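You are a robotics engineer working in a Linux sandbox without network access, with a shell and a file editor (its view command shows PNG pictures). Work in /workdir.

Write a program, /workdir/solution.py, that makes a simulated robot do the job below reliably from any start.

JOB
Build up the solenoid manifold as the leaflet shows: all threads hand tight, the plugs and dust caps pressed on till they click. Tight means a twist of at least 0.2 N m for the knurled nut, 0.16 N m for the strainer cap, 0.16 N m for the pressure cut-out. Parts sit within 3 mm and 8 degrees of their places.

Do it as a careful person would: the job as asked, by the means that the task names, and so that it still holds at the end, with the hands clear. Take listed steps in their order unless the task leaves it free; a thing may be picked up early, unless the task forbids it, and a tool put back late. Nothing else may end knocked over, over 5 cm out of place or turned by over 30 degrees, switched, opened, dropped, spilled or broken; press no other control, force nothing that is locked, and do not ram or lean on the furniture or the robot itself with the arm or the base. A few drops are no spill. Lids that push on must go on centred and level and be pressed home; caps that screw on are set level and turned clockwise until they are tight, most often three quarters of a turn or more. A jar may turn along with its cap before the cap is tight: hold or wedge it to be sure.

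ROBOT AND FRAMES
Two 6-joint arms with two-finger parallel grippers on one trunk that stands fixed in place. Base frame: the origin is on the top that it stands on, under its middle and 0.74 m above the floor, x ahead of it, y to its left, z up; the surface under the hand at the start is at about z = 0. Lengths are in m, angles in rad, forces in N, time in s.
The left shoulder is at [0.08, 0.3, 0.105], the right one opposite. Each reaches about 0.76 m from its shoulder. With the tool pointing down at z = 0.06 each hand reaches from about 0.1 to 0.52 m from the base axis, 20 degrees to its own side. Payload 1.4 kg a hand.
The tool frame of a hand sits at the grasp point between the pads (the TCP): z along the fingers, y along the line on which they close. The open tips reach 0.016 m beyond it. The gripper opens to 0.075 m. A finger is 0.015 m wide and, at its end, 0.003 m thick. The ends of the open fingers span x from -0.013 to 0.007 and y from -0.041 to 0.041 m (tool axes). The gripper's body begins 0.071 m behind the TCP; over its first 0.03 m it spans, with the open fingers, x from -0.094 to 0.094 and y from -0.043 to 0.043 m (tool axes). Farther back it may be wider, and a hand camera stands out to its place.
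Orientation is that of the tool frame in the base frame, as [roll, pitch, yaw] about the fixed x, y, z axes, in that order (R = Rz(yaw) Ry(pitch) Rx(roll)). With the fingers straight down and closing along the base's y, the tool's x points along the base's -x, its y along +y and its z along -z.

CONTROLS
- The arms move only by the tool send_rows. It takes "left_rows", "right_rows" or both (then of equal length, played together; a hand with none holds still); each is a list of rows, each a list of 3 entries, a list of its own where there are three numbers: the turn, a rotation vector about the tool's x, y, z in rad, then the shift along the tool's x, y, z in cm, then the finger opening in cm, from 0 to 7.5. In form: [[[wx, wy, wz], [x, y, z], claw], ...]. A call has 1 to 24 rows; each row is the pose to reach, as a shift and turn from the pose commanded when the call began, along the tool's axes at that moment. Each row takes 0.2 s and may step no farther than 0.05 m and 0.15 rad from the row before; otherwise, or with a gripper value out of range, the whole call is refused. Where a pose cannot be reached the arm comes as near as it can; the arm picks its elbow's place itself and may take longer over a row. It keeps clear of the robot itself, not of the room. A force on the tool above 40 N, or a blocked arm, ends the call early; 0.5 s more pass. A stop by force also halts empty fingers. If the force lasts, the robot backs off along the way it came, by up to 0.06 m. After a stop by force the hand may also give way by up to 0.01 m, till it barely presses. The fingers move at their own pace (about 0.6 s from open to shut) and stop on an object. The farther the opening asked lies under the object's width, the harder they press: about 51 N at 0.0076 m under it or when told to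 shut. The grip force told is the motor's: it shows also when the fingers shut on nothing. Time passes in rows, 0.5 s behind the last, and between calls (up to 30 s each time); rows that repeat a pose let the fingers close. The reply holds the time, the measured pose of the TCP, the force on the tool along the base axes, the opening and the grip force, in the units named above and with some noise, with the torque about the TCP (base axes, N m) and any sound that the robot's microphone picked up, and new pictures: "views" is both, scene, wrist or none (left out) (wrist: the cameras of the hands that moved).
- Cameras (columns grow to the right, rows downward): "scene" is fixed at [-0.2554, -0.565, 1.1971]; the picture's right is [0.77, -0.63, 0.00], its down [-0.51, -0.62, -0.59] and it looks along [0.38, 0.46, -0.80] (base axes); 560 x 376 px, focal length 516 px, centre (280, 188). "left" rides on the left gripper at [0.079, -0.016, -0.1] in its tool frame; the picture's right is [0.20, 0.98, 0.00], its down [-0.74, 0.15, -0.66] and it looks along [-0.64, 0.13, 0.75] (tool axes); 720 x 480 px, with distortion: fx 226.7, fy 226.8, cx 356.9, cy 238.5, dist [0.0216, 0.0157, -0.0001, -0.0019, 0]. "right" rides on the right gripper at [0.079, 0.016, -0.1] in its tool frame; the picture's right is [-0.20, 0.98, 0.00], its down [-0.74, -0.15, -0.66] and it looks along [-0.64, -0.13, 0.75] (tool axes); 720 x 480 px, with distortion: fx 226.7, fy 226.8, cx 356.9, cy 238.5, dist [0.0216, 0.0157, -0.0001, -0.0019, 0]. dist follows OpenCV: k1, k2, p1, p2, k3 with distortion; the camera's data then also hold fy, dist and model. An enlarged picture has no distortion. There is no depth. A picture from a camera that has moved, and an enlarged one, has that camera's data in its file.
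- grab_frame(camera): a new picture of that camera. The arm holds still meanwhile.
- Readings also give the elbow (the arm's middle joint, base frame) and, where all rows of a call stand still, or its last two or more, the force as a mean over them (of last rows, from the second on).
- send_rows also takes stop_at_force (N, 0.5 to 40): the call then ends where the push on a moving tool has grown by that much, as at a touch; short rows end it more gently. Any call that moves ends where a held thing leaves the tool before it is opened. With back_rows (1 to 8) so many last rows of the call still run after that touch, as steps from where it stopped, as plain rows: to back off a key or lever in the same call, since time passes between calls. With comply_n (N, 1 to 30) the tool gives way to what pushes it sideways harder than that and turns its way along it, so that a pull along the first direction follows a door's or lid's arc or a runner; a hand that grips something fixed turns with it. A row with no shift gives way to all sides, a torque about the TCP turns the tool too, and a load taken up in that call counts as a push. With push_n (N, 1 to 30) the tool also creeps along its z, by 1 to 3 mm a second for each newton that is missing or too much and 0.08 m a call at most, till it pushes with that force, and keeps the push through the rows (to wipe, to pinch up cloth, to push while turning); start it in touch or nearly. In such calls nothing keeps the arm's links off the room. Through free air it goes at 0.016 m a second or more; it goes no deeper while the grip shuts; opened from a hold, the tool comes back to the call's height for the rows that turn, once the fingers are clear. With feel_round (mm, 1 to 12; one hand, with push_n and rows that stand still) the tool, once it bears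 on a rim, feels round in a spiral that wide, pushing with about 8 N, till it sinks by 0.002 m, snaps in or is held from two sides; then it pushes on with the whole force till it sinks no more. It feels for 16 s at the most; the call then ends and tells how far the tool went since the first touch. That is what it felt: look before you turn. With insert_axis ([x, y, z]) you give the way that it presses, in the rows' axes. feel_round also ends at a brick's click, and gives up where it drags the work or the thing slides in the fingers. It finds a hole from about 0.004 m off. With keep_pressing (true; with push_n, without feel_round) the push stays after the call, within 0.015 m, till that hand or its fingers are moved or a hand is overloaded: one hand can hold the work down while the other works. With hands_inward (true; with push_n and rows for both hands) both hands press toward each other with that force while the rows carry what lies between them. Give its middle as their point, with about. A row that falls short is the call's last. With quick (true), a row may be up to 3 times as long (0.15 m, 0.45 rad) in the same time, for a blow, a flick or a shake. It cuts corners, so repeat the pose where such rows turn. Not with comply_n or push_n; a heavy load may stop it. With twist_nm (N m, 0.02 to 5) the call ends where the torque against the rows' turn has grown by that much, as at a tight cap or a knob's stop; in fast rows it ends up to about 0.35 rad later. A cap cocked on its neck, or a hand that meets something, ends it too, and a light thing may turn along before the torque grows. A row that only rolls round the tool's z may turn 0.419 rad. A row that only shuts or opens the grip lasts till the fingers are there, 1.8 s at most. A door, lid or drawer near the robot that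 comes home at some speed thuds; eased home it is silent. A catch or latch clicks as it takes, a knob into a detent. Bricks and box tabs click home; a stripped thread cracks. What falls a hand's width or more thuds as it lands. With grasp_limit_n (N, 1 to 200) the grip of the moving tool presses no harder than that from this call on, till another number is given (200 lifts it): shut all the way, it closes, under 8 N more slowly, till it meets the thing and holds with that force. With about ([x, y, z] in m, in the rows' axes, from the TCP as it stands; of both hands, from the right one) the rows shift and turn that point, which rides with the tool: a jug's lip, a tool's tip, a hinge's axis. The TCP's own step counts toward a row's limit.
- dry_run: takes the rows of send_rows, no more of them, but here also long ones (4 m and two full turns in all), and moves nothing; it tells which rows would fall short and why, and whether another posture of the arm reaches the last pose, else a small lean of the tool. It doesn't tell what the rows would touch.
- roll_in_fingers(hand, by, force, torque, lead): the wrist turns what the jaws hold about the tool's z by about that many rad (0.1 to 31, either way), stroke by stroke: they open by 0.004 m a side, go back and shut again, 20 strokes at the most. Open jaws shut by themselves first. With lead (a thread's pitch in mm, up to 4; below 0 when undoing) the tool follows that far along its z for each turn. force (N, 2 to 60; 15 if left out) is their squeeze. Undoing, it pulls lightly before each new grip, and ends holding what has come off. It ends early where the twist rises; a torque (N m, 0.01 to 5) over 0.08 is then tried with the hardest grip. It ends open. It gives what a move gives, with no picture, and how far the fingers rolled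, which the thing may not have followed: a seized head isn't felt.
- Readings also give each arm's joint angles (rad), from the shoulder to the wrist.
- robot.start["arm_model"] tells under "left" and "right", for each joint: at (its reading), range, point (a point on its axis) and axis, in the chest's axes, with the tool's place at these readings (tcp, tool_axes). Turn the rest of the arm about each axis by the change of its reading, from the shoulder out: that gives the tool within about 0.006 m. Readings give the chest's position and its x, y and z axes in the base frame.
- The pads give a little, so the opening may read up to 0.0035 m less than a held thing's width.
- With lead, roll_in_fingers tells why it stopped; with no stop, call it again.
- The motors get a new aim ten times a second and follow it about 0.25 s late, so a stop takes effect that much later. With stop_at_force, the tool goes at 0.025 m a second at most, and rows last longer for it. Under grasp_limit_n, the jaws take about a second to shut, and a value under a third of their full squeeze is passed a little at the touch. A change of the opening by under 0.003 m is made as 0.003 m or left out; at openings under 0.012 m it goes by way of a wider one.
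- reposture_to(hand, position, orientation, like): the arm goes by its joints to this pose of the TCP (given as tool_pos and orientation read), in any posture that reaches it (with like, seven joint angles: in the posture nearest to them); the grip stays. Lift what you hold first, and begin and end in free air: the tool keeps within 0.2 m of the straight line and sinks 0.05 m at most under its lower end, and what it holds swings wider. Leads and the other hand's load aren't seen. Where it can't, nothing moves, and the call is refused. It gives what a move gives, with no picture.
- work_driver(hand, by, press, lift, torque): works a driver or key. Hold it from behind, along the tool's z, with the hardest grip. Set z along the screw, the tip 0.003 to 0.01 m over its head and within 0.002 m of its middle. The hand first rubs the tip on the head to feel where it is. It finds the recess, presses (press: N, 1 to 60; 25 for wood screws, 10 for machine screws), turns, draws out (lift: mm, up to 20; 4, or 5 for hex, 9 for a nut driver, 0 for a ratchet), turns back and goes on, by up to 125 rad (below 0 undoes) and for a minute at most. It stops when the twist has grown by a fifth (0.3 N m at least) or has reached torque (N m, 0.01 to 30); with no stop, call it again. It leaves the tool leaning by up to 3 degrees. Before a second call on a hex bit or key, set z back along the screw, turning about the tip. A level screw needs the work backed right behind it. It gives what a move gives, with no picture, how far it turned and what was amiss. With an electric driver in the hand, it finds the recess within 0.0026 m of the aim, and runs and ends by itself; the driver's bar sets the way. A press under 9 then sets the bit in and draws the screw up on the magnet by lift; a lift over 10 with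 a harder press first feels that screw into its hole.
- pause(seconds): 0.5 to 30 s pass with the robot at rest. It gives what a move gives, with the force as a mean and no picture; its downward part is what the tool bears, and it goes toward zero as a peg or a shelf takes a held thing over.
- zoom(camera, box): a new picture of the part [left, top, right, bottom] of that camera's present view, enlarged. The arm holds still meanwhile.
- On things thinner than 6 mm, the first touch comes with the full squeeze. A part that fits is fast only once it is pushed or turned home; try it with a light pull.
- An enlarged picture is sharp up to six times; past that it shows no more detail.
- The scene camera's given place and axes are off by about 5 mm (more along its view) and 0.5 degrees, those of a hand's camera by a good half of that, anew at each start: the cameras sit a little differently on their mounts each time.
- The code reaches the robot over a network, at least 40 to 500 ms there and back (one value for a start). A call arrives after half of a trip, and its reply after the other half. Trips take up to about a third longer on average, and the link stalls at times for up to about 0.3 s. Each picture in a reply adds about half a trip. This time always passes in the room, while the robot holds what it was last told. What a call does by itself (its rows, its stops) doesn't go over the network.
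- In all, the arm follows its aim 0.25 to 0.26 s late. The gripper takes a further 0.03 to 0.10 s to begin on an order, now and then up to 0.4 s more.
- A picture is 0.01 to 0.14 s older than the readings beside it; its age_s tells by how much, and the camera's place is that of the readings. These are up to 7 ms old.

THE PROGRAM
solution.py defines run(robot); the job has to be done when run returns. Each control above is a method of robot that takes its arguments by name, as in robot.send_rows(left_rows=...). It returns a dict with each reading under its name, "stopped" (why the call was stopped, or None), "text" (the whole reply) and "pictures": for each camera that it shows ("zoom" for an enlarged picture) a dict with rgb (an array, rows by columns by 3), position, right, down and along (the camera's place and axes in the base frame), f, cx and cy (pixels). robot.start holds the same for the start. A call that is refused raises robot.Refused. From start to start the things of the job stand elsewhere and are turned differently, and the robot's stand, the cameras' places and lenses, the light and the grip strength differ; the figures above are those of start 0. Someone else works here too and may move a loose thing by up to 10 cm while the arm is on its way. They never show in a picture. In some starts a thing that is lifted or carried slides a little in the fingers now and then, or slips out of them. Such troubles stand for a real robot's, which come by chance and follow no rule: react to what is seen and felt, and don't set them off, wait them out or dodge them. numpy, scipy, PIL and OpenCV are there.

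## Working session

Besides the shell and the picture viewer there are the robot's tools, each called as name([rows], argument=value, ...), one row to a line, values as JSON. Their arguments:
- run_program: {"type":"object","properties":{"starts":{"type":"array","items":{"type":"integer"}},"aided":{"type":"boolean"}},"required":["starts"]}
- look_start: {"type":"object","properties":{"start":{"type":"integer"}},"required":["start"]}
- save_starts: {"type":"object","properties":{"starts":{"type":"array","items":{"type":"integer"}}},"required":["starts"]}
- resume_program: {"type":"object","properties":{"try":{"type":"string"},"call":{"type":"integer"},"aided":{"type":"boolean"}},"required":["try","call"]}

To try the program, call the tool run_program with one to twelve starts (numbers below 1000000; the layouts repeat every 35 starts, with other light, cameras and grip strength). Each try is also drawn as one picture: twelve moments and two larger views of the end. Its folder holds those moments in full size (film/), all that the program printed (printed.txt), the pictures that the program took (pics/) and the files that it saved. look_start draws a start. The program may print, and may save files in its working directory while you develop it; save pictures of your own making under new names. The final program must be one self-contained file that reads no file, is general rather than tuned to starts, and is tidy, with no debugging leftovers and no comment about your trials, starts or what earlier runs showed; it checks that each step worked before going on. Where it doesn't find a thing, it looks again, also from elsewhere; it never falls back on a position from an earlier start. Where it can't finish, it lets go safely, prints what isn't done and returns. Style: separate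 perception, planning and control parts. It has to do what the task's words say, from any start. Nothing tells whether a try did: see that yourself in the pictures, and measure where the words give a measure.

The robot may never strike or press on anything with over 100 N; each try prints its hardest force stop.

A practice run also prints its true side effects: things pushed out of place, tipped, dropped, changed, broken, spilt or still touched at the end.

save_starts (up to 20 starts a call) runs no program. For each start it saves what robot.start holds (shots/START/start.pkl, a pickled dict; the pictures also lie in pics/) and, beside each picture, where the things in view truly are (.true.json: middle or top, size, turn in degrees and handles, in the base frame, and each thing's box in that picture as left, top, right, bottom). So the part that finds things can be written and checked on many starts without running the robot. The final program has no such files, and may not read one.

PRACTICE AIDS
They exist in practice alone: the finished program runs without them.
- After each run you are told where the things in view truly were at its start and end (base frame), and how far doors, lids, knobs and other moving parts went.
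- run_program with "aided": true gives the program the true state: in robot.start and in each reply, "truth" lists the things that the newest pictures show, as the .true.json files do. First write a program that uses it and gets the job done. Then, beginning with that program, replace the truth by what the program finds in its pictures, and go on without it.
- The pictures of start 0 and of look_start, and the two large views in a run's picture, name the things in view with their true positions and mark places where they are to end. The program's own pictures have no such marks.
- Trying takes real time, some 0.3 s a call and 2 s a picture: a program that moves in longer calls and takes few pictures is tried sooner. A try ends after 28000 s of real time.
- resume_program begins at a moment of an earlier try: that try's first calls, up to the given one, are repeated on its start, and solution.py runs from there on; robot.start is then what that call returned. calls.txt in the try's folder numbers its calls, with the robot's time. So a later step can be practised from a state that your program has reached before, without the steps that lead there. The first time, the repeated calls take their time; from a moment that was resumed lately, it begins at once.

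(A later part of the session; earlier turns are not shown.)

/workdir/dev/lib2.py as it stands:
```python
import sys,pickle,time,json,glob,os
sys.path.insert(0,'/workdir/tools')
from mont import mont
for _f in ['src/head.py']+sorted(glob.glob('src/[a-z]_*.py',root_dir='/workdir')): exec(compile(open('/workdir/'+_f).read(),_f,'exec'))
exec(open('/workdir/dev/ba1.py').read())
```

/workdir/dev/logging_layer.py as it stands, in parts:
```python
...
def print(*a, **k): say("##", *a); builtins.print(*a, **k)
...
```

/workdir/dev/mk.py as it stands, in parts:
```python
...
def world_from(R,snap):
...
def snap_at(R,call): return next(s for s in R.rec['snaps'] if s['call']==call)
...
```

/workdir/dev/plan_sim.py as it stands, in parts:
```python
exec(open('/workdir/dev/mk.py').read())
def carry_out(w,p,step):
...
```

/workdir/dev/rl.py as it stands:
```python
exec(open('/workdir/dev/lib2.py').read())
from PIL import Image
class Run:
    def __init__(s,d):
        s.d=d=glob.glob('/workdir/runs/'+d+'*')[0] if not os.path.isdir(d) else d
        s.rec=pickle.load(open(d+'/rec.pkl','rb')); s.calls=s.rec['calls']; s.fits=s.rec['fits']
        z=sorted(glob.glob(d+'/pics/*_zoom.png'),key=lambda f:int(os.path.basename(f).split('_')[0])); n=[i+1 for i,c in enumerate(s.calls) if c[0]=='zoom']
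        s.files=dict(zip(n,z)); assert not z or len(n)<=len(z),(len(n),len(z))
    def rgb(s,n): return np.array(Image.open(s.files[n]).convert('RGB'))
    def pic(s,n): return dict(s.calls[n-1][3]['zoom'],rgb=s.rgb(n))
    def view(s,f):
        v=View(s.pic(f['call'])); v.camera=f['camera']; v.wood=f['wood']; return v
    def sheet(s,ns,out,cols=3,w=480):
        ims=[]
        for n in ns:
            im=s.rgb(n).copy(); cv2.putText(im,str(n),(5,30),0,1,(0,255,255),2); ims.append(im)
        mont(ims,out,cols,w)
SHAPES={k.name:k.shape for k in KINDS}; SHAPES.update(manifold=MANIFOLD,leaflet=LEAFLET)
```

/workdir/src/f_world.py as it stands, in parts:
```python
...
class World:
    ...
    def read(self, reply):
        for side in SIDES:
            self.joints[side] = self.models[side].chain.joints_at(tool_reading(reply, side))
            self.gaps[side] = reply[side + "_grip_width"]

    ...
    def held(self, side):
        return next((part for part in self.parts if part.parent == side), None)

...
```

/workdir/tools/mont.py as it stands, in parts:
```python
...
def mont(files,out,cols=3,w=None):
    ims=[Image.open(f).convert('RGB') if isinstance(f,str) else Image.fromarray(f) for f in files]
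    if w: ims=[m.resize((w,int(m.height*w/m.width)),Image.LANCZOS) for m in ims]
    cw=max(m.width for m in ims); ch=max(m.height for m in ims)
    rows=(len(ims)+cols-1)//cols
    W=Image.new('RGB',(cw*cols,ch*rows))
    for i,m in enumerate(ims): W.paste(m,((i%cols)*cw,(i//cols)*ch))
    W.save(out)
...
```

View /workdir/pics/a.png

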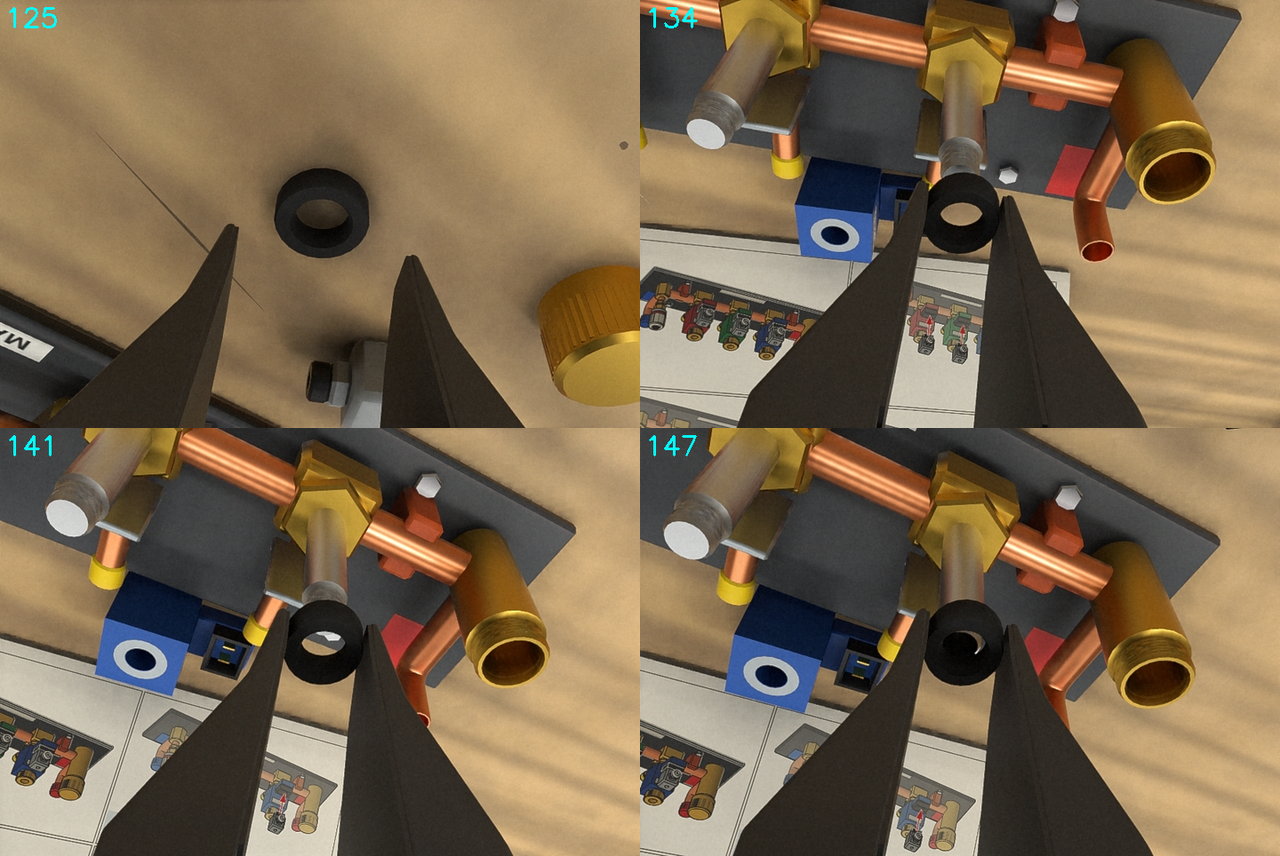

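```bash
cd /workdir && sed -n 578,596p runs/026_start0/log.txt | cut -c1-170; echo ...; sed -n 646,760p runs/026_start0/log.txt | grep -v -E "miss|arrive|zoom" | cut -c1-200
```

```text
[286 514s] send l 12 {'twist_nm': 0.26} gap 26.2 g 29.4 F [-2.5, 1.5, 0.2] T [-0.05, 0.04, 0.17]  
    AT stroke False [-0.2 -0.6 96.7] tilt [-0.3 -0.5] turn 1.15
[287 515s] send l 1  gap 35.4 g 0.0 F [-1.6, 0.4, 0.2] T [-0.06, 0.01, 0.06]  
[288 518s] send l 12  gap 35.4 g 0.0 F [2.0, 0.3, 1.0] T [0.0, -0.03, -0.03]  
[289 519s] send l 1 {'grasp_limit_n': 30} gap 26.2 g 29.0 F [1.9, -0.8, 1.6] T [-0.02, 0.05, -0.03]  
    AT regrip  [-0.5 -0.8 95.6] tilt [0.1 0. ] turn -0.00
[290 521s] send l 12 {'twist_nm': 0.26} gap 26.2 g 28.9 F [2.6, 0.8, 1.2] T [0.07, 0.1, -0.12] stopped in row 3 (left hand): the torque grew by the amount asked; the comm
!! TROUBLE stopped in row 3 (left hand): the torque grew by the amount asked; the commanded pose is now the mea < send < follow < stroke < screw < fit_on < do < _subset <
    AT stroke True [-0.2 -0.5 95.5] tilt [0.2 0.2] turn 0.20
[291 522s] send l 1  gap 35.4 g 0.0 F [2.4, -0.6, 0.9] T [0.01, 0.01, 0.0]  
[292 524s] send l 4  gap 35.4 g 0.0 F [0.4, 1.1, -0.5] T [0.01, -0.01, -0.01]  
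[293 525s] send l 1 {'grasp_limit_n': 40} gap 5.0 g 0.1 F [3.2, -0.3, 3.1] T [0.02, 0.1, 0.06]  
[294 526s] send l 1 {'grasp_limit_n': 40} gap 0.0 g 20.2 F [-0.2, 0.3, 0.2] T [-0.02, -0.01, -0.04]  
[295 527s] send l 1 {'grasp_limit_n': 40} gap 0.0 g 19.7 F [-1.0, 0.2, 0.9] T [0.02, 0.0, -0.02]  
[296 528s] send l 1 {'grasp_limit_n': 40} gap 0.0 g 20.1 F [-0.2, 0.5, 0.2] T [0.03, 0.01, -0.02]  
!! TROUBLE the knurled nut is no longer between the fingers < regrip < screw < fit_on < do < _subset < run < <module> < _run_code < _run_module_as_main
[297 529s] send l 1  gap 35.0 g 0.0 F [0.5, 0.0, 0.3] T [-0.01, -0.03, -0.03]  
[298 530s] send l 4  gap 35.0 g 0.1 F [-1.7, -0.2, -2.4] T [0.0, -0.03, 0.0]  
    miss -3.6 0.0 -3.7 0.2 0.5 0.1
...
#### step 15 coil plug 562s
  plan coil plug cpu 2.6 l(0.240 0.090) t0 o9 c1.5 | l(0.205 0.406) t0 o9 c0.7 | l(0.202 0.412) t37 o9 c1.2 | l(0.220 0.066) t-52 o9 c1.4 | l(0.228 0.059) t0 o9 c0.3 | l(0.299 0.244) t0 o4 c0.7
== inspect coil plug [243.5  93.   12.5] 562s
[321 573s] send l 24 {'grasp_limit_n': 50} gap 74.9 g 0.1 F [0.2, -0.6, 1.0] T [0.05, 0.02, -0.02]  
    cand 322 [244.  93.] coil plug up [1. 0. 0.] m849 q0.76  cpu 0.8
    fit left coil plug q0.77 n481 s0.1 | 0.0 0.0 -0.5 -0.1 0.0 -0.0
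  plan coil plug cpu 2.2 l(0.241 0.091) t0 o9 c0.8 | l(0.205 0.406) t0 o9 c0.7 | l(0.202 0.412) t37 o9 c1.2 | l(0.220 0.066) t-52 o9 c1.4 | l(0.228 0.059) t0 o9 c0.2 | l(0.299 0.244) t0 o4 c0.8
== grasp coil plug [244.5  94.6  12.5] 573s
[323 578s] send l 2 {'grasp_limit_n': 50} gap 57.0 g 0.0 F [1.9, -2.3, 3.0] T [0.08, 0.03, -0.02]  
    fit left coil plug q0.73 n563 s9.3 | -0.3 -0.8 0.5 0.3 -0.1 -0.1
[325 580s] send l 4  gap 57.0 g 0.0 F [0.3, 0.6, 0.9] T [-0.02, 0.02, -0.06]  
    fit left coil plug q0.71 n539 s1.1 | -0.5 0.1 -0.4 0.0 -0.1 -0.0
[327 582s] send l 3  gap 57.0 g 0.2 F [-0.2, 0.3, 0.9] T [0.04, 0.01, 0.01]  
[328 584s] send l 6  gap 57.0 g 0.0 F [1.2, 0.3, 1.0] T [0.03, -0.02, 0.01]  
[329 585s] send l 4  gap 57.0 g 0.1 F [0.1, 0.1, 0.4] T [-0.01, 0.03, -0.03]  
[330 586s] send l 3  gap 57.0 g 0.1 F [0.8, -0.4, 0.0] T [-0.02, 0.02, 0.0]  
[331 588s] send l 3  gap 57.0 g 0.1 F [0.3, 1.5, -0.4] T [0.03, -0.01, 0.01]  
[332 589s] send l 1 {'grasp_limit_n': 30} gap 37.8 g 30.1 F [-0.8, 0.2, 0.5] T [-0.04, -0.01, -0.05]  
[333 591s] send l 6  gap 37.8 g 29.8 F [0.1, 0.1, -1.2] T [-0.01, -0.04, 0.04]  
[334 592s] send l 1 {'grasp_limit_n': 30} gap 37.8 g 30.5 F [-0.1, 0.1, -1.8] T [-0.03, -0.06, 0.04]  
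  plan coil plug cpu 2.1 l(0.205 0.406) t0 o9 c0.4 | l(0.202 0.412) t37 o9 c1.2 | l(0.220 0.066) t-52 o9 c1.4 | l(0.228 0.059) t0 o9 c0.2 | l(0.299 0.244) t0 o4 c0.8
== carry coil plug [242.7  95.8  55. ] 592s
[335 599s] send l 20  gap 37.8 g 29.8 F [4.8, -2.4, 2.0] T [0.03, -0.03, -0.02]  
[336 604s] send l 20  gap 37.8 g 30.2 F [1.1, -0.5, -0.1] T [0.03, 0.03, -0.03]  
    fit left coil plug q0.73 n465 s2.2 | 0.5 -0.4 -0.5 -0.4 0.2 0.1
== set_down coil plug [208.1 399.9  57.1] 604s
[338 607s] send l 9  gap 37.8 g 30.1 F [0.2, 0.3, 0.1] T [-0.01, 0.01, -0.02]  
[339 609s] send l 7  gap 37.8 g 30.4 F [-1.0, -1.6, 3.7] T [-0.02, 0.02, 0.0]  
[340 610s] send l 1  gap 56.6 g 0.1 F [-0.7, -0.5, 1.2] T [-0.07, 0.05, -0.02]  
[341 612s] send l 6  gap 56.6 g 0.1 F [1.0, -0.2, -0.7] T [0.02, -0.01, 0.02]  
  plan coil plug cpu 1.9 l(0.202 0.412) t37 o9 c1.9 | l(0.211 0.479) t-52 o9 c1.5 | l(0.213 0.489) t0 o9 c0.3 | l(0.299 0.244) t0 o4 c0.8
== inspect coil plug [207.  402.   12.5] 612s
[342 617s] send l 8 {'grasp_limit_n': 50} gap 74.7 g 0.1 F [0.4, 0.2, 0.6] T [-0.07, 0.02, 0.02]  
    cand 343 [207. 402.] coil plug up [1. 0. 0.] m910 q0.83  cpu 0.6
    fit left coil plug q0.84 n398 s0.4 | 0.0 -0.0 1.2 0.2 -0.1 -0.0
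  plan coil plug cpu 2.0 l(0.201 0.411) t37 o9 c1.3 | l(0.211 0.479) t-52 o9 c1.5 | l(0.213 0.489) t0 o9 c0.3 | l(0.299 0.244) t0 o4 c0.8
== grasp coil plug [206.9 401.7  12.5] 617s
[344 621s] send l 4 {'grasp_limit_n': 50} gap 56.6 g 0.2 F [-0.2, 0.5, 1.1] T [-0.02, 0.07, -0.01]  
    fit left coil plug q0.82 n443 s1.3 | 0.4 -0.1 0.5 0.3 0.1 -0.2
[346 623s] send l 5  gap 56.6 g 0.0 F [0.4, 0.5, 0.9] T [-0.01, 0.04, -0.03]  
    fit left coil plug q0.86 n461 s0.6 | -0.1 -0.2 0.5 0.4 -0.2 -0.1
[348 625s] send l 3  gap 56.6 g 0.1 F [-0.4, -0.4, -0.1] T [-0.03, 0.02, -0.03]  
[349 627s] send l 6  gap 56.6 g 0.0 F [0.1, 0.5, 1.3] T [-0.03, 0.0, 0.03]  
[350 628s] send l 4  gap 56.6 g 0.0 F [0.0, 0.6, 0.3] T [-0.03, -0.02, 0.01]  
[351 630s] send l 1 {'grasp_limit_n': 30} gap 37.8 g 26.2 F [0.1, 0.8, 0.7] T [0.0, 0.04, -0.01]  
[352 632s] send l 6  gap 37.8 g 26.4 F [1.1, -0.4, -2.3] T [0.05, -0.01, 0.03]  
[353 633s] send l 1 {'grasp_limit_n': 30} gap 37.8 g 25.9 F [-0.1, -0.3, -1.2] T [0.03, -0.02, 0.07]  
  plan coil plug cpu 1.9 l(0.211 0.479) t-52 o9 c1.2 | l(0.213 0.489) t0 o9 c0.3 | l(0.299 0.244) t0 o4 c0.8
== carry coil plug [205.8 399.8  54.1] 633s
[354 640s] send l 18  gap 37.8 g 25.9 F [1.0, 1.1, 0.5] T [-0.02, 0.0, -0.02]  
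    fit left coil plug q0.54 n393 s0.6 | -0.4 0.5 0.5 0.3 0.1 -0.1
    fit left coil plug q0.55 n392 s0.1 | -0.4 0.6 0.5 0.6 0.3 -0.1
== set_down coil plug [206.7 486.5  64.4] 640s
[356 643s] send l 9  gap 37.8 g 25.5 F [0.7, 0.0, 0.5] T [-0.02, 0.02, -0.02]  
[357 645s] send l 6  gap 37.8 g 26.1 F [1.5, -0.3, 2.6] T [-0.07, -0.05, 0.04]  
[358 646s] send l 1  gap 56.8 g 0.1 F [0.3, 0.7, 1.4] T [0.05, 0.06, -0.04]  
[359 648s] send l 6  gap 56.8 g 0.1 F [0.3, -0.9, -1.0] T [0.05, -0.03, 0.01]  
  plan coil plug cpu 17.9 r(0.358 0.035) t-26 o3 c4.2
== inspect coil plug [356.4  44.9  20.5] 648s
[360 669s] send l 13  gap 56.8 g 0.0 F [-2.2, -4.6, -5.2] T [0.0, -0.01, 0.06]  
[361 674s] send r 23 {'grasp_limit_n': 50} gap 75.0 g 0.0 F [-4.7, -2.5, -2.6] T [0.0, -0.09, -0.06]  
    cand 362 [356.  45.] coil plug up [-1.  0.  0.] m180 q0.29  cpu 1.7
!! TROUBLE the coil plug is not where it was < inspect < bring < do < _subset < run < <module> < _run_code < _run_module_as_main
== search {} ['coil plug']
[363 682s] send r 22  gap 75.0 g 0.1 F [0.9, -0.6, 0.2] T [-0.05, -0.01, 0.06]  
[364 685s] send l 14 {'grasp_limit_n': 50} gap 74.9 g 0.1 F [1.0, 0.2, 1.3] T [0.07, -0.01, -0.02]  
    cand 366 [351.  30.] coil plug up [1. 0. 0.] m380 q0.51  cpu 5.1
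    cand 367 [351.  -3.] coil plug up [-1.  0.  1.] m302 q0.16 LEAN cpu 4.8
    cand 368 [360.  84.] mesh strainer up [1. 0. 0.] m-0 q0.00  cpu 0.3
    cand 369 [381. 159.] coil plug up [0. 0. 1.] m-64 q0.00  cpu 0.3
    cand 370 [369. 240.] mesh strainer up [0. 0. 1.] m-0 q0.00  cpu 0.3
```

```bash
cd /workdir && cat > /tmp/a.py <<'E'
exec(open('/workdir/dev/rl.py').read())
r=Run('026_start0')
for n in range(286,299):
    c=r.calls[n-1]; rep=c[2]
    rows=c[1].get('left_rows')
    print(n, np.array(rep['left_tool_pos'])*1000, rep['left_orientation'], rep['left_grip_width'], np.round(rows[-1][0],3), np.round(rows[-1][1],2))
print(r.calls[289][2]['text'][:600])
print(r.calls[292][2]['text'][:400])
E
python3 /tmp/a.py
```

```text
286 [337.1 239.3 127.5] [-3.124, -0.131, -2.497] 0.0262 [-0.152  0.003  1.167] [-0.19 -0.27  0.13]
287 [336.7 238.6 126.9] [-3.129, -0.126, -2.51] 0.0354 [0. 0. 0.] [0. 0. 0.]
288 [336.9 237.6 126.4] [-3.135, -0.132, -1.346] 0.0354 [ 0.153 -0.007 -1.168] [ 0.26 -0.08 -0.11]
289 [335.7 237.3 126.5] [-3.138, -0.133, -1.347] 0.0262 [0. 0. 0.] [0. 0. 0.]
290 [336.1 237.5 126.4] [-3.14, -0.131, -1.552] 0.0262 [-0.155  0.011  1.17 ] [-0.11 -0.13  0.09]
291 [336.3 237.6 126.3] [3.142, -0.131, -1.541] 0.0354 [0. 0. 0.] [0. 0. 0.]
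292 [336.9 237.3 127.7] [-3.14, -0.136, -1.344] 0.0354 [ 0.028  0.003 -0.191] [ 0.1  -0.01 -0.05]
293 [336.4 237.5 129.3] [-3.135, -0.141, -1.344] 0.005 [0. 0. 0.] [0. 0. 0.]
294 [336.4 236.4 129.4] [-3.136, -0.141, -1.346] 0.0 [0. 0. 0.] [0. 0. 0.]
295 [336.4 236.4 129.4] [-3.136, -0.141, -1.346] 0.0 [0. 0. 0.] [0. 0. 0.]
296 [336.4 236.4 129.4] [-3.136, -0.141, -1.346] 0.0 [0. 0. 0.] [0. 0. 0.]
297 [339.5 236.9 129.2] [-3.123, -0.143, -1.346] 0.035 [0. 0. 0.] [0. 0. 0.]
298 [335.8 237.  153.5] [-3.131, -0.138, -1.344] 0.035 [0.009 0.002 0.003] [ 0.45 -0.12 -2.8 ]
clock: 520.8
left_tool_pos: [0.3361, 0.2375, 0.1264]
left_orientation: [-3.14, -0.131, -1.552]
left_contact_force: [2.6, 0.8, 1.2]
left_torque: [0.07, 0.1, -0.12]
left_grip_width: 0.0262
left_finger_force: 28.9
left_joint angles: [-0.01, 0.009, 0.0, 1.841, 1.29, 1.44, 1.58]
left_elbow: [0.0819, 0.2999, 0.3689]
right_tool_pos: [0.2101, -0.5317, 0.205]
right_orientation: [3.138, 0.344, 2.148]
right_contact_force: [0.1, 0.1, -0.4]
right_torque: [-0.01, 0.0, 0.01]
right_grip_width: 0.075
right_finger_force: 0.0
right_joint angles: [-0.998, -0.087, 0.0, 1.585, 1.302, 1.566, -0.005]
right_elbow: [0.
clock: 524.8
left_tool_pos: [0.3364, 0.2375, 0.1293]
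left_orientation: [-3.135, -0.141, -1.344]
left_contact_force: [3.2, -0.3, 3.1]
left_mean force: [0.35, 0.01, 0.96]
left_torque: [0.02, 0.1, 0.06]
left_grip_width: 0.005
left_finger_force: 0.1
left_joint angles: [-0.01, -0.054, 0.0, 1.894, 1.265, 1.435, 1.791]
left_elbow: [0.0659, 0.3001, 0.369]
right_tool_pos: [0.21, -0.5317, 0.205]
right_orien
```

```bash
cd /workdir && sed -n 284,375p runs/026_start0/log.txt | grep -v -E "miss|arrive|zoom" | cut -c1-170 | sed -n 10,60p; cat > /tmp/a.py <<'E'
exec(open('/workdir/dev/rl.py').read())
r=Run('026_start0')
print([ (n,round(r.calls[n-1][2]['left_tool_pos'][2]*1000,1)) for n in list(range(118,145))+list(range(300,320)) if r.calls[n-1][0]=='send_rows'])
E
python3 /tmp/a.py
```

```text
[118 180s] send l 5 {'grasp_limit_n': 50} gap 44.8 g 0.1 F [9.4, -4.0, 2.7] T [0.01, 0.04, 0.01]  
    fit left knurled nut q0.69 n364 s4.1 | 0.1 -1.6 2.5 0.9 -0.2 -0.1
[120 182s] send l 5  gap 44.8 g 0.0 F [2.2, -0.2, -0.6] T [0.04, 0.03, -0.02]  
    fit left knurled nut q0.69 n341 s2.6 | -0.1 -1.2 1.9 0.6 -0.2 -0.0
[122 184s] send l 3  gap 44.8 g 0.1 F [1.2, -0.3, 1.1] T [-0.03, 0.0, -0.01]  
[123 186s] send l 4  gap 44.8 g 0.1 F [2.2, -1.5, 0.5] T [0.02, 0.0, -0.02]  
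[124 187s] send l 3  gap 44.8 g 0.0 F [3.2, -2.1, -0.5] T [0.03, 0.04, 0.04]  
[125 188s] send l 3  gap 44.8 g 0.0 F [0.3, -0.3, 0.3] T [-0.03, -0.02, 0.01]  
[126 189s] send l 3  gap 44.8 g 0.1 F [-2.7, 1.2, -0.6] T [0.03, -0.02, -0.01]  
[127 191s] send l 1 {'grasp_limit_n': 25} gap 26.2 g 23.9 F [3.3, -1.3, 2.1] T [0.03, 0.0, -0.03]  
[128 193s] send l 7  gap 26.2 g 23.9 F [0.2, 0.5, -1.7] T [0.0, 0.05, -0.01]  
[129 194s] send l 1 {'grasp_limit_n': 25} gap 26.2 g 23.6 F [0.1, 0.1, -1.5] T [0.0, 0.0, -0.02]  
  plan knurled nut cpu 0.0 l(0.338 0.239) t0 o4 c1.1 s2.7
== carry knurled nut [458.5  29.4  51.9] 194s
[130 197s] send l 10  gap 26.2 g 23.9 F [-0.5, -0.3, -0.5] T [-0.01, 0.01, 0.01]  
    fit left manifold q0.79 n1100 s1.2 | -1.0 1.5 -0.4 0.2 0.2 0.1
    fit left manifold q0.71 n629 s0.1 | 0.0 -0.0 0.1 -0.0 -0.0 -0.0
    fit left knurled nut q0.47 n289 s2.3 | 0.2 -0.2 -0.0 1.0 -0.9 0.0
    fit left knurled nut q0.67 n287 s0.9 | 2.0 1.1 -1.4 2.9 -4.2 0.1
[133 199s] send l 1 {'grasp_limit_n': 25} gap 26.2 g 24.3 F [-1.0, -0.6, -0.3] T [-0.02, -0.01, -0.02]  
  plan knurled nut cpu 0.0 l(0.338 0.239) t5 o4 c1.9 s1.2
== carry knurled nut [339.7 238.  133. ] 199s
[134 203s] send l 14  gap 26.2 g 24.4 F [-0.3, -0.6, 1.0] T [0.01, -0.02, -0.01]  
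    fit left manifold q0.75 n1076 s0.4 | 0.9 0.1 0.2 -0.0 -0.2 -0.1
    fit left manifold q0.62 n685 s0.6 | -0.0 -0.2 0.4 -0.1 -0.0 -0.0
    fit left knurled nut q0.66 n294 s3.3 | 0.1 -0.0 -0.7 -0.3 0.2 -0.0
== fit_on knurled nut [337.9 239.7 132.8] 203s
[137 206s] send l 6  gap 26.2 g 24.4 F [0.9, 0.1, 0.6] T [0.0, 0.04, 0.0]  
[138 207s] send l 3  gap 26.2 g 24.1 F [0.2, -0.3, -0.7] T [0.04, 0.04, 0.01]  
[139 209s] send l 3  gap 26.2 g 24.8 F [1.4, -0.6, 0.0] T [0.06, 0.04, 0.03]  
    AT hover  [ -0.4  -0.1 110.6] tilt [0.1 0. ] turn -0.00
    fit left manifold q0.62 n675 s1.2 | 0.5 0.1 0.5 -0.0 -0.0 0.1
    fit left knurled nut q0.69 n294 s2.7 | 0.2 -0.4 0.2 -0.2 0.2 -0.0
[141 211s] send l 3  gap 26.2 g 23.5 F [2.0, -1.2, 0.3] T [0.01, 0.01, 0.0]  
[142 212s] send l 3  gap 26.2 g 23.8 F [0.6, 0.4, 0.3] T [-0.01, 0.03, 0.01]  
[143 213s] send l 3  gap 26.2 g 23.9 F [-0.1, 0.7, -0.6] T [-0.05, -0.03, 0.03]  
    AT hover  [ -0.5  -0.2 108.4] tilt [0.2 0. ] turn 0.00
[144 216s] send l 7  gap 26.2 g 23.9 F [-0.1, 0.7, 0.1] T [0.1, -0.07, -0.01]  
    AT lower  [  0.4  -1.  101.9] tilt [-0.   0.3] turn 0.00
    fit left manifold q0.64 n676 s3.5 | -0.4 -0.6 0.1 -0.1 0.0 -0.1
    fit left knurled nut q0.29 n289 s1.3 | -0.1 0.2 -0.4 -0.8 -0.4 -0.0
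    fit left knurled nut q0.60 n315 s1.0 | 0.4 -0.4 0.0 2.4 0.7 0.0
[146 218s] send l 4  gap 26.2 g 23.7 F [1.5, -0.2, 1.1] T [0.04, 0.07, 0.03]  
    AT lower  [ -0.2  -0.3 101.8] tilt [0.6 0.1] turn -0.00
[147 219s] send l 1 {'grasp_limit_n': 30} gap 26.2 g 30.7 F [0.1, -1.0, 0.7] T [0.1, -0.08, 0.06]  
[148 222s] send l 12 {'twist_nm': 0.26} gap 26.2 g 30.1 F [-1.6, 0.3, -1.0] T [0.12, 0.1, -0.03]  
    AT stroke False [  0.9  -1.9 101.3] tilt [-0.3  0.4] turn 1.16
[149 223s] send l 1  gap 35.2 g 0.0 F [-0.7, -0.2, -0.3] T [-0.04, 0.02, 0.04]  
[150 226s] send l 12  gap 35.2 g 0.0 F [-3.0, 0.7, -1.0] T [-0.04, -0.01, -0.03]  
[151 228s] send l 3  gap 35.2 g 0.0 F [1.5, -1.4, 0.8] T [0.0, 0.03, 0.03]  
[152 229s] send l 1 {'grasp_limit_n': 30} gap 26.6 g 29.5 F [-2.1, -1.0, -0.3] T [-0.02, -0.02, 0.01]  
[(118, 73.3), (120, 43.3), (122, 43.0), (123, 28.0), (124, 27.7), (125, 27.7), (126, 28.2), (127, 31.2), (128, 75.1), (129, 75.0), (130, 154.5), (133, 154.5), (134, 155.0), (137, 141.2), (138, 141.1), (139, 140.8), (141, 139.7), (142, 139.5), (143, 138.9), (144, 132.4), (301, 136.9), (302, 135.4), (304, 137.2), (305, 138.4), (306, 125.8), (307, 125.7), (308, 123.3), (309, 121.8), (310, 121.8), (311, 121.8), (312, 121.8), (313, 121.1), (314, 121.1), (315, 121.3), (316, 121.5), (317, 121.0), (318, 120.9), (319, 147.4)]
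```

```bash
cd /workdir && cat dev/mk.py | head -40; sed -n 409,416p runs/026_start13/log.txt | cut -c1-150; grep -n "zoom" runs/026_start13/log.txt | awk -F: '$1>360 && $1<450' 
```

```text
exec(open('/workdir/dev/rl.py').read())
KB={k.name:k for k in KINDS}
def world_from(R,snap):
    w=World(R.rec['start'])
    w.joints.update(snap.get('all_joints') or snap['joints']); w.gaps.update(snap['gaps'])
    for k,v in snap['values'].items(): w.belief.values[k]=v.copy()
    w.belief.covariance*=0.003
    tiny=spread_of(1*MM,0.5*DEG)
    for name,parent,f in snap['things']:
        t=w.manifold if name=='manifold' else w.leaflet if name=='leaflet' else next(p for p in w.missing() if p.kind.name==name)
        w.put(t,parent,inv(w.origin(parent).frame)@f,tiny)
        if parent in SIDES: t.grasp=t.kind.grasps[0]
        if parent=='manifold' and t.kind:
            t.step=min((s for s in STEPS if s.kind is t.kind),key=lambda s:np.linalg.norm(w.seat(s,s.seat)[:3,3]-f[:3,3]))
    return w
def view_from(R,snap,w=None):
    w=w or world_from(R,snap); v=R.view(snap); v.name=snap['name']
    v.robot=[b for side in SIDES for b in w.arm_bodies(side) if side!=v.name or b.shape not in (HAND,LIMB_SHAPES[4])]
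    if v.name in SIDES: v.robot.append(Body(PALM,w.origin(v.name).frame))
    return w,v
def snap_at(R,call): return next(s for s in R.rec['snaps'] if s['call']==call)
def hold_s(h): return "%s(%.3f %.3f) t%d o%.0f c%.1f" % (h.side[0], *h.tool[:2, 3], np.arccos(-h.tool[2, 2].clip(-1, 1)) / DEG * np.sign(h.tool[2, 0]), (h.opening - h.grasp.width) * 500, h.cost) + (" s%.1f" % h.stroke if h.stroke else "")
PAL={WOOD:(200,165,110),DARK:(30,30,30),SLATE:(80,80,90),LIGHT:(215,215,215),STEEL:(150,150,150),BRASS:(190,150,40),COPPER:(200,110,60),RED:(200,30,30),GREEN:(30,130,60),BLUE:(40,60,200),ANY:(120,60,140)}
def draw(bodies,centre,span=0.25,n=360,eye=None):
    """a ray-cast picture of bodies, from above unless an eye is given"""
    centre=np.asarray(centre,float); eye=centre+np.array([-1e-3,0,1.5]) if eye is None else np.asarray(eye,float)
    a=unit(centre-eye); r=unit(np.cross(a,Z)); d=np.cross(a,r); g=np.linspace(-span/2,span/2,n)
    rays=unit((centre+g[None,:,None]*r+g[:,None,None]*d-eye).reshape(-1,3)); dep=np.full(len(rays),np.inf); im=np.full((len(rays),3),235.)*(1,0.9,0.75)
    for b in bodies:
        F=inv(b.frame); e=apply(F,eye); rr=rays@F[:3,:3].T
        for s in b.shape.solids:
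            k,t,f=s.hit(e,rr); m=t<dep[k]; k,t,f=k[m],t[m],f[m]; dep[k]=t
            im[k]=np.array(PAL[s.colour])*(0.65+0.35*np.abs((s.normals[f]@b.frame[:3,:3].T)@unit(np.array([-.4,.3,.8]))))[:,None]
    im=im.reshape(n,n,3); D=np.minimum(dep,9).reshape(n,n); edge=(np.abs(np.diff(D,axis=0,prepend=D[:1]))>0.004)|(np.abs(np.diff(D,axis=1,prepend=D[:,:1]))>0.004); im[edge]*=0.4
    return im.astype(np.uint8)
def stage_world(d,stage='inspected'):
    R=Run(d); return world_from(R,pickle.load(open(R.d+'/stages.pkl','rb'))[stage])
def why(w,p,step=None,top=6):
    """for the hopeful holds at the part's place (or seat): what is nearest"""
    r=Router(w,p)
!! TROUBLE the seal ring catches on its seat < lower < fit_on < do < _subset < run < <module> < _run_code < _run_module_as_main
[180 330s] send l 5  gap 22.8 g 6.8 F [2.6, 1.4, 0.1] T [0.02, -0.04, 0.0]  
    miss -0.1 -0.1 -3.5 -0.1 0.3 0.0
== clear seal ring [434.3 304.9 116. ] 330s
[181 332s] send l 1 {'grasp_limit_n': 5} gap 22.8 g 6.2 F [-0.4, 0.4, -1.0] T [0.01, -0.02, 0.01]  
  plan seal ring cpu 0.6 
  plan seal ring cpu 0.6 
!! TROUBLE no hand can get at the seal ring and bring it to its place < next_hold < bring < clear < empty_hands < do < _subset < run < <module> < _run
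363:[162] zoom left
365:[163] zoom left
372:[165] zoom left
389:[172] zoom left
442:[189] zoom left
444:[190] zoom left
```

```bash
cd /workdir && sed -n 760,880p runs/026_start0/log.txt | grep -E "==|TROUBLE|plan|cand.*coil plug" | cut -c1-170; echo; sed -n 708,740p runs/026_start8/log.txt | grep -E "==|TROUBLE|plan|cand.*coil plug" | cut -c1-170
```

```text
    cand 382 [ 306. -120.] coil plug up [1. 0. 0.] m553 q0.21  cpu 4.9
    cand 393 [ 537. -585.] coil plug up [-1.  0.  0.] m437 q0.07  cpu 1.6
    cand 394 [ 582. -645.] coil plug up [1. 0. 0.] m470 q0.03  cpu 3.5
    cand 400 [513. 219.] coil plug up [-1.  0.  0.] m21 q0.00  cpu 0.3
    cand 402 [555. -93.] coil plug up [ 0. -1.  0.] m32 q0.00  cpu 0.2
    cand 411 [501. -66.] coil plug up [0. 0. 1.] m8 q0.00  cpu 0.3
    cand 415 [351.  30.] coil plug up [1. 0. 0.] m387 q0.51  cpu 4.8
    cand 416 [342.   0.] coil plug up [1. 0. 0.] m382 q0.32 LEAN cpu 4.8
    cand 417 [369.  84.] coil plug up [0. 0. 1.] m2 q0.00  cpu 0.4
    cand 426 [336.   3.] coil plug up [1. 0. 0.] m336 q0.51  cpu 6.3
    cand 429 [348.  36.] coil plug up [1. 0. 0.] m375 q0.68  cpu 1.1
    cand 431 [378.  90.] coil plug up [0. 0. 1.] m-49 q0.00  cpu 0.3
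== searched; missing []
  plan coil plug cpu 18.0 r(0.358 0.036) t-31 o3 c4.1
== inspect coil plug [356.7  45.4  20.5] 796s
    cand 435 [357.  45.] coil plug up [1. 0. 0.] m156 q0.29  cpu 2.1
!! TROUBLE the coil plug is not where it was < inspect < bring < do < _subset < run < <module> < _run_code < _run_module_as_main
== search {} ['coil plug']

  plan coil plug cpu 2.3 r(0.388 -0.257) t-38 o3 c3.2 | r(0.208 -0.082) t29 o9 c0.6 | l(0.212 -0.084) t-7 o9 c0.3 | l(0.295 0.010) t-7 o4 c1.0
== inspect coil plug [ 401.  -264.1   20.9] 569s
    cand 324 [ 401. -264.] coil plug up [1. 0. 0.] m497 q0.28  cpu 4.7
!! TROUBLE the coil plug is not where it was < inspect < bring < do < _subset < run < <module> < _run_code < _run_module_as_main
== search {} ['coil plug']
    cand 327 [ 405. -267.] coil plug up [ 0. -1.  0.] m503 q0.46 LEAN cpu 4.7
    cand 328 [ 405. -216.] coil plug up [1. 0. 0.] m53 q0.00  cpu 0.4
```

```bash
cd /workdir && cat > /tmp/a.py <<'E'
exec(open('/workdir/dev/mk.py').read())
R=Run('026_start13'); w=world_from(R,snap_at(R,189)); p=w.held('left'); f=w.belief.values[p]
print('in hand',f[:3,3]*1000,f[:3,2])
a=Run('026_start0'); b=Run('026_start8')
ims=[]
for r,n in ((a,362),(a,429),(a,435),(b,324),(b,327),(a,366)):
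    im=r.rgb(n).copy(); cv2.putText(im,str(n),(5,30),0,1,(0,255,255),2); ims.append(im)
mont(ims,'/workdir/pics/a.png',3,520)
E
python3 /tmp/a.py
```

```text
in hand [-3.0751  0.0185 14.5951] [ 0.2264  0.0007 -0.974 ]
```

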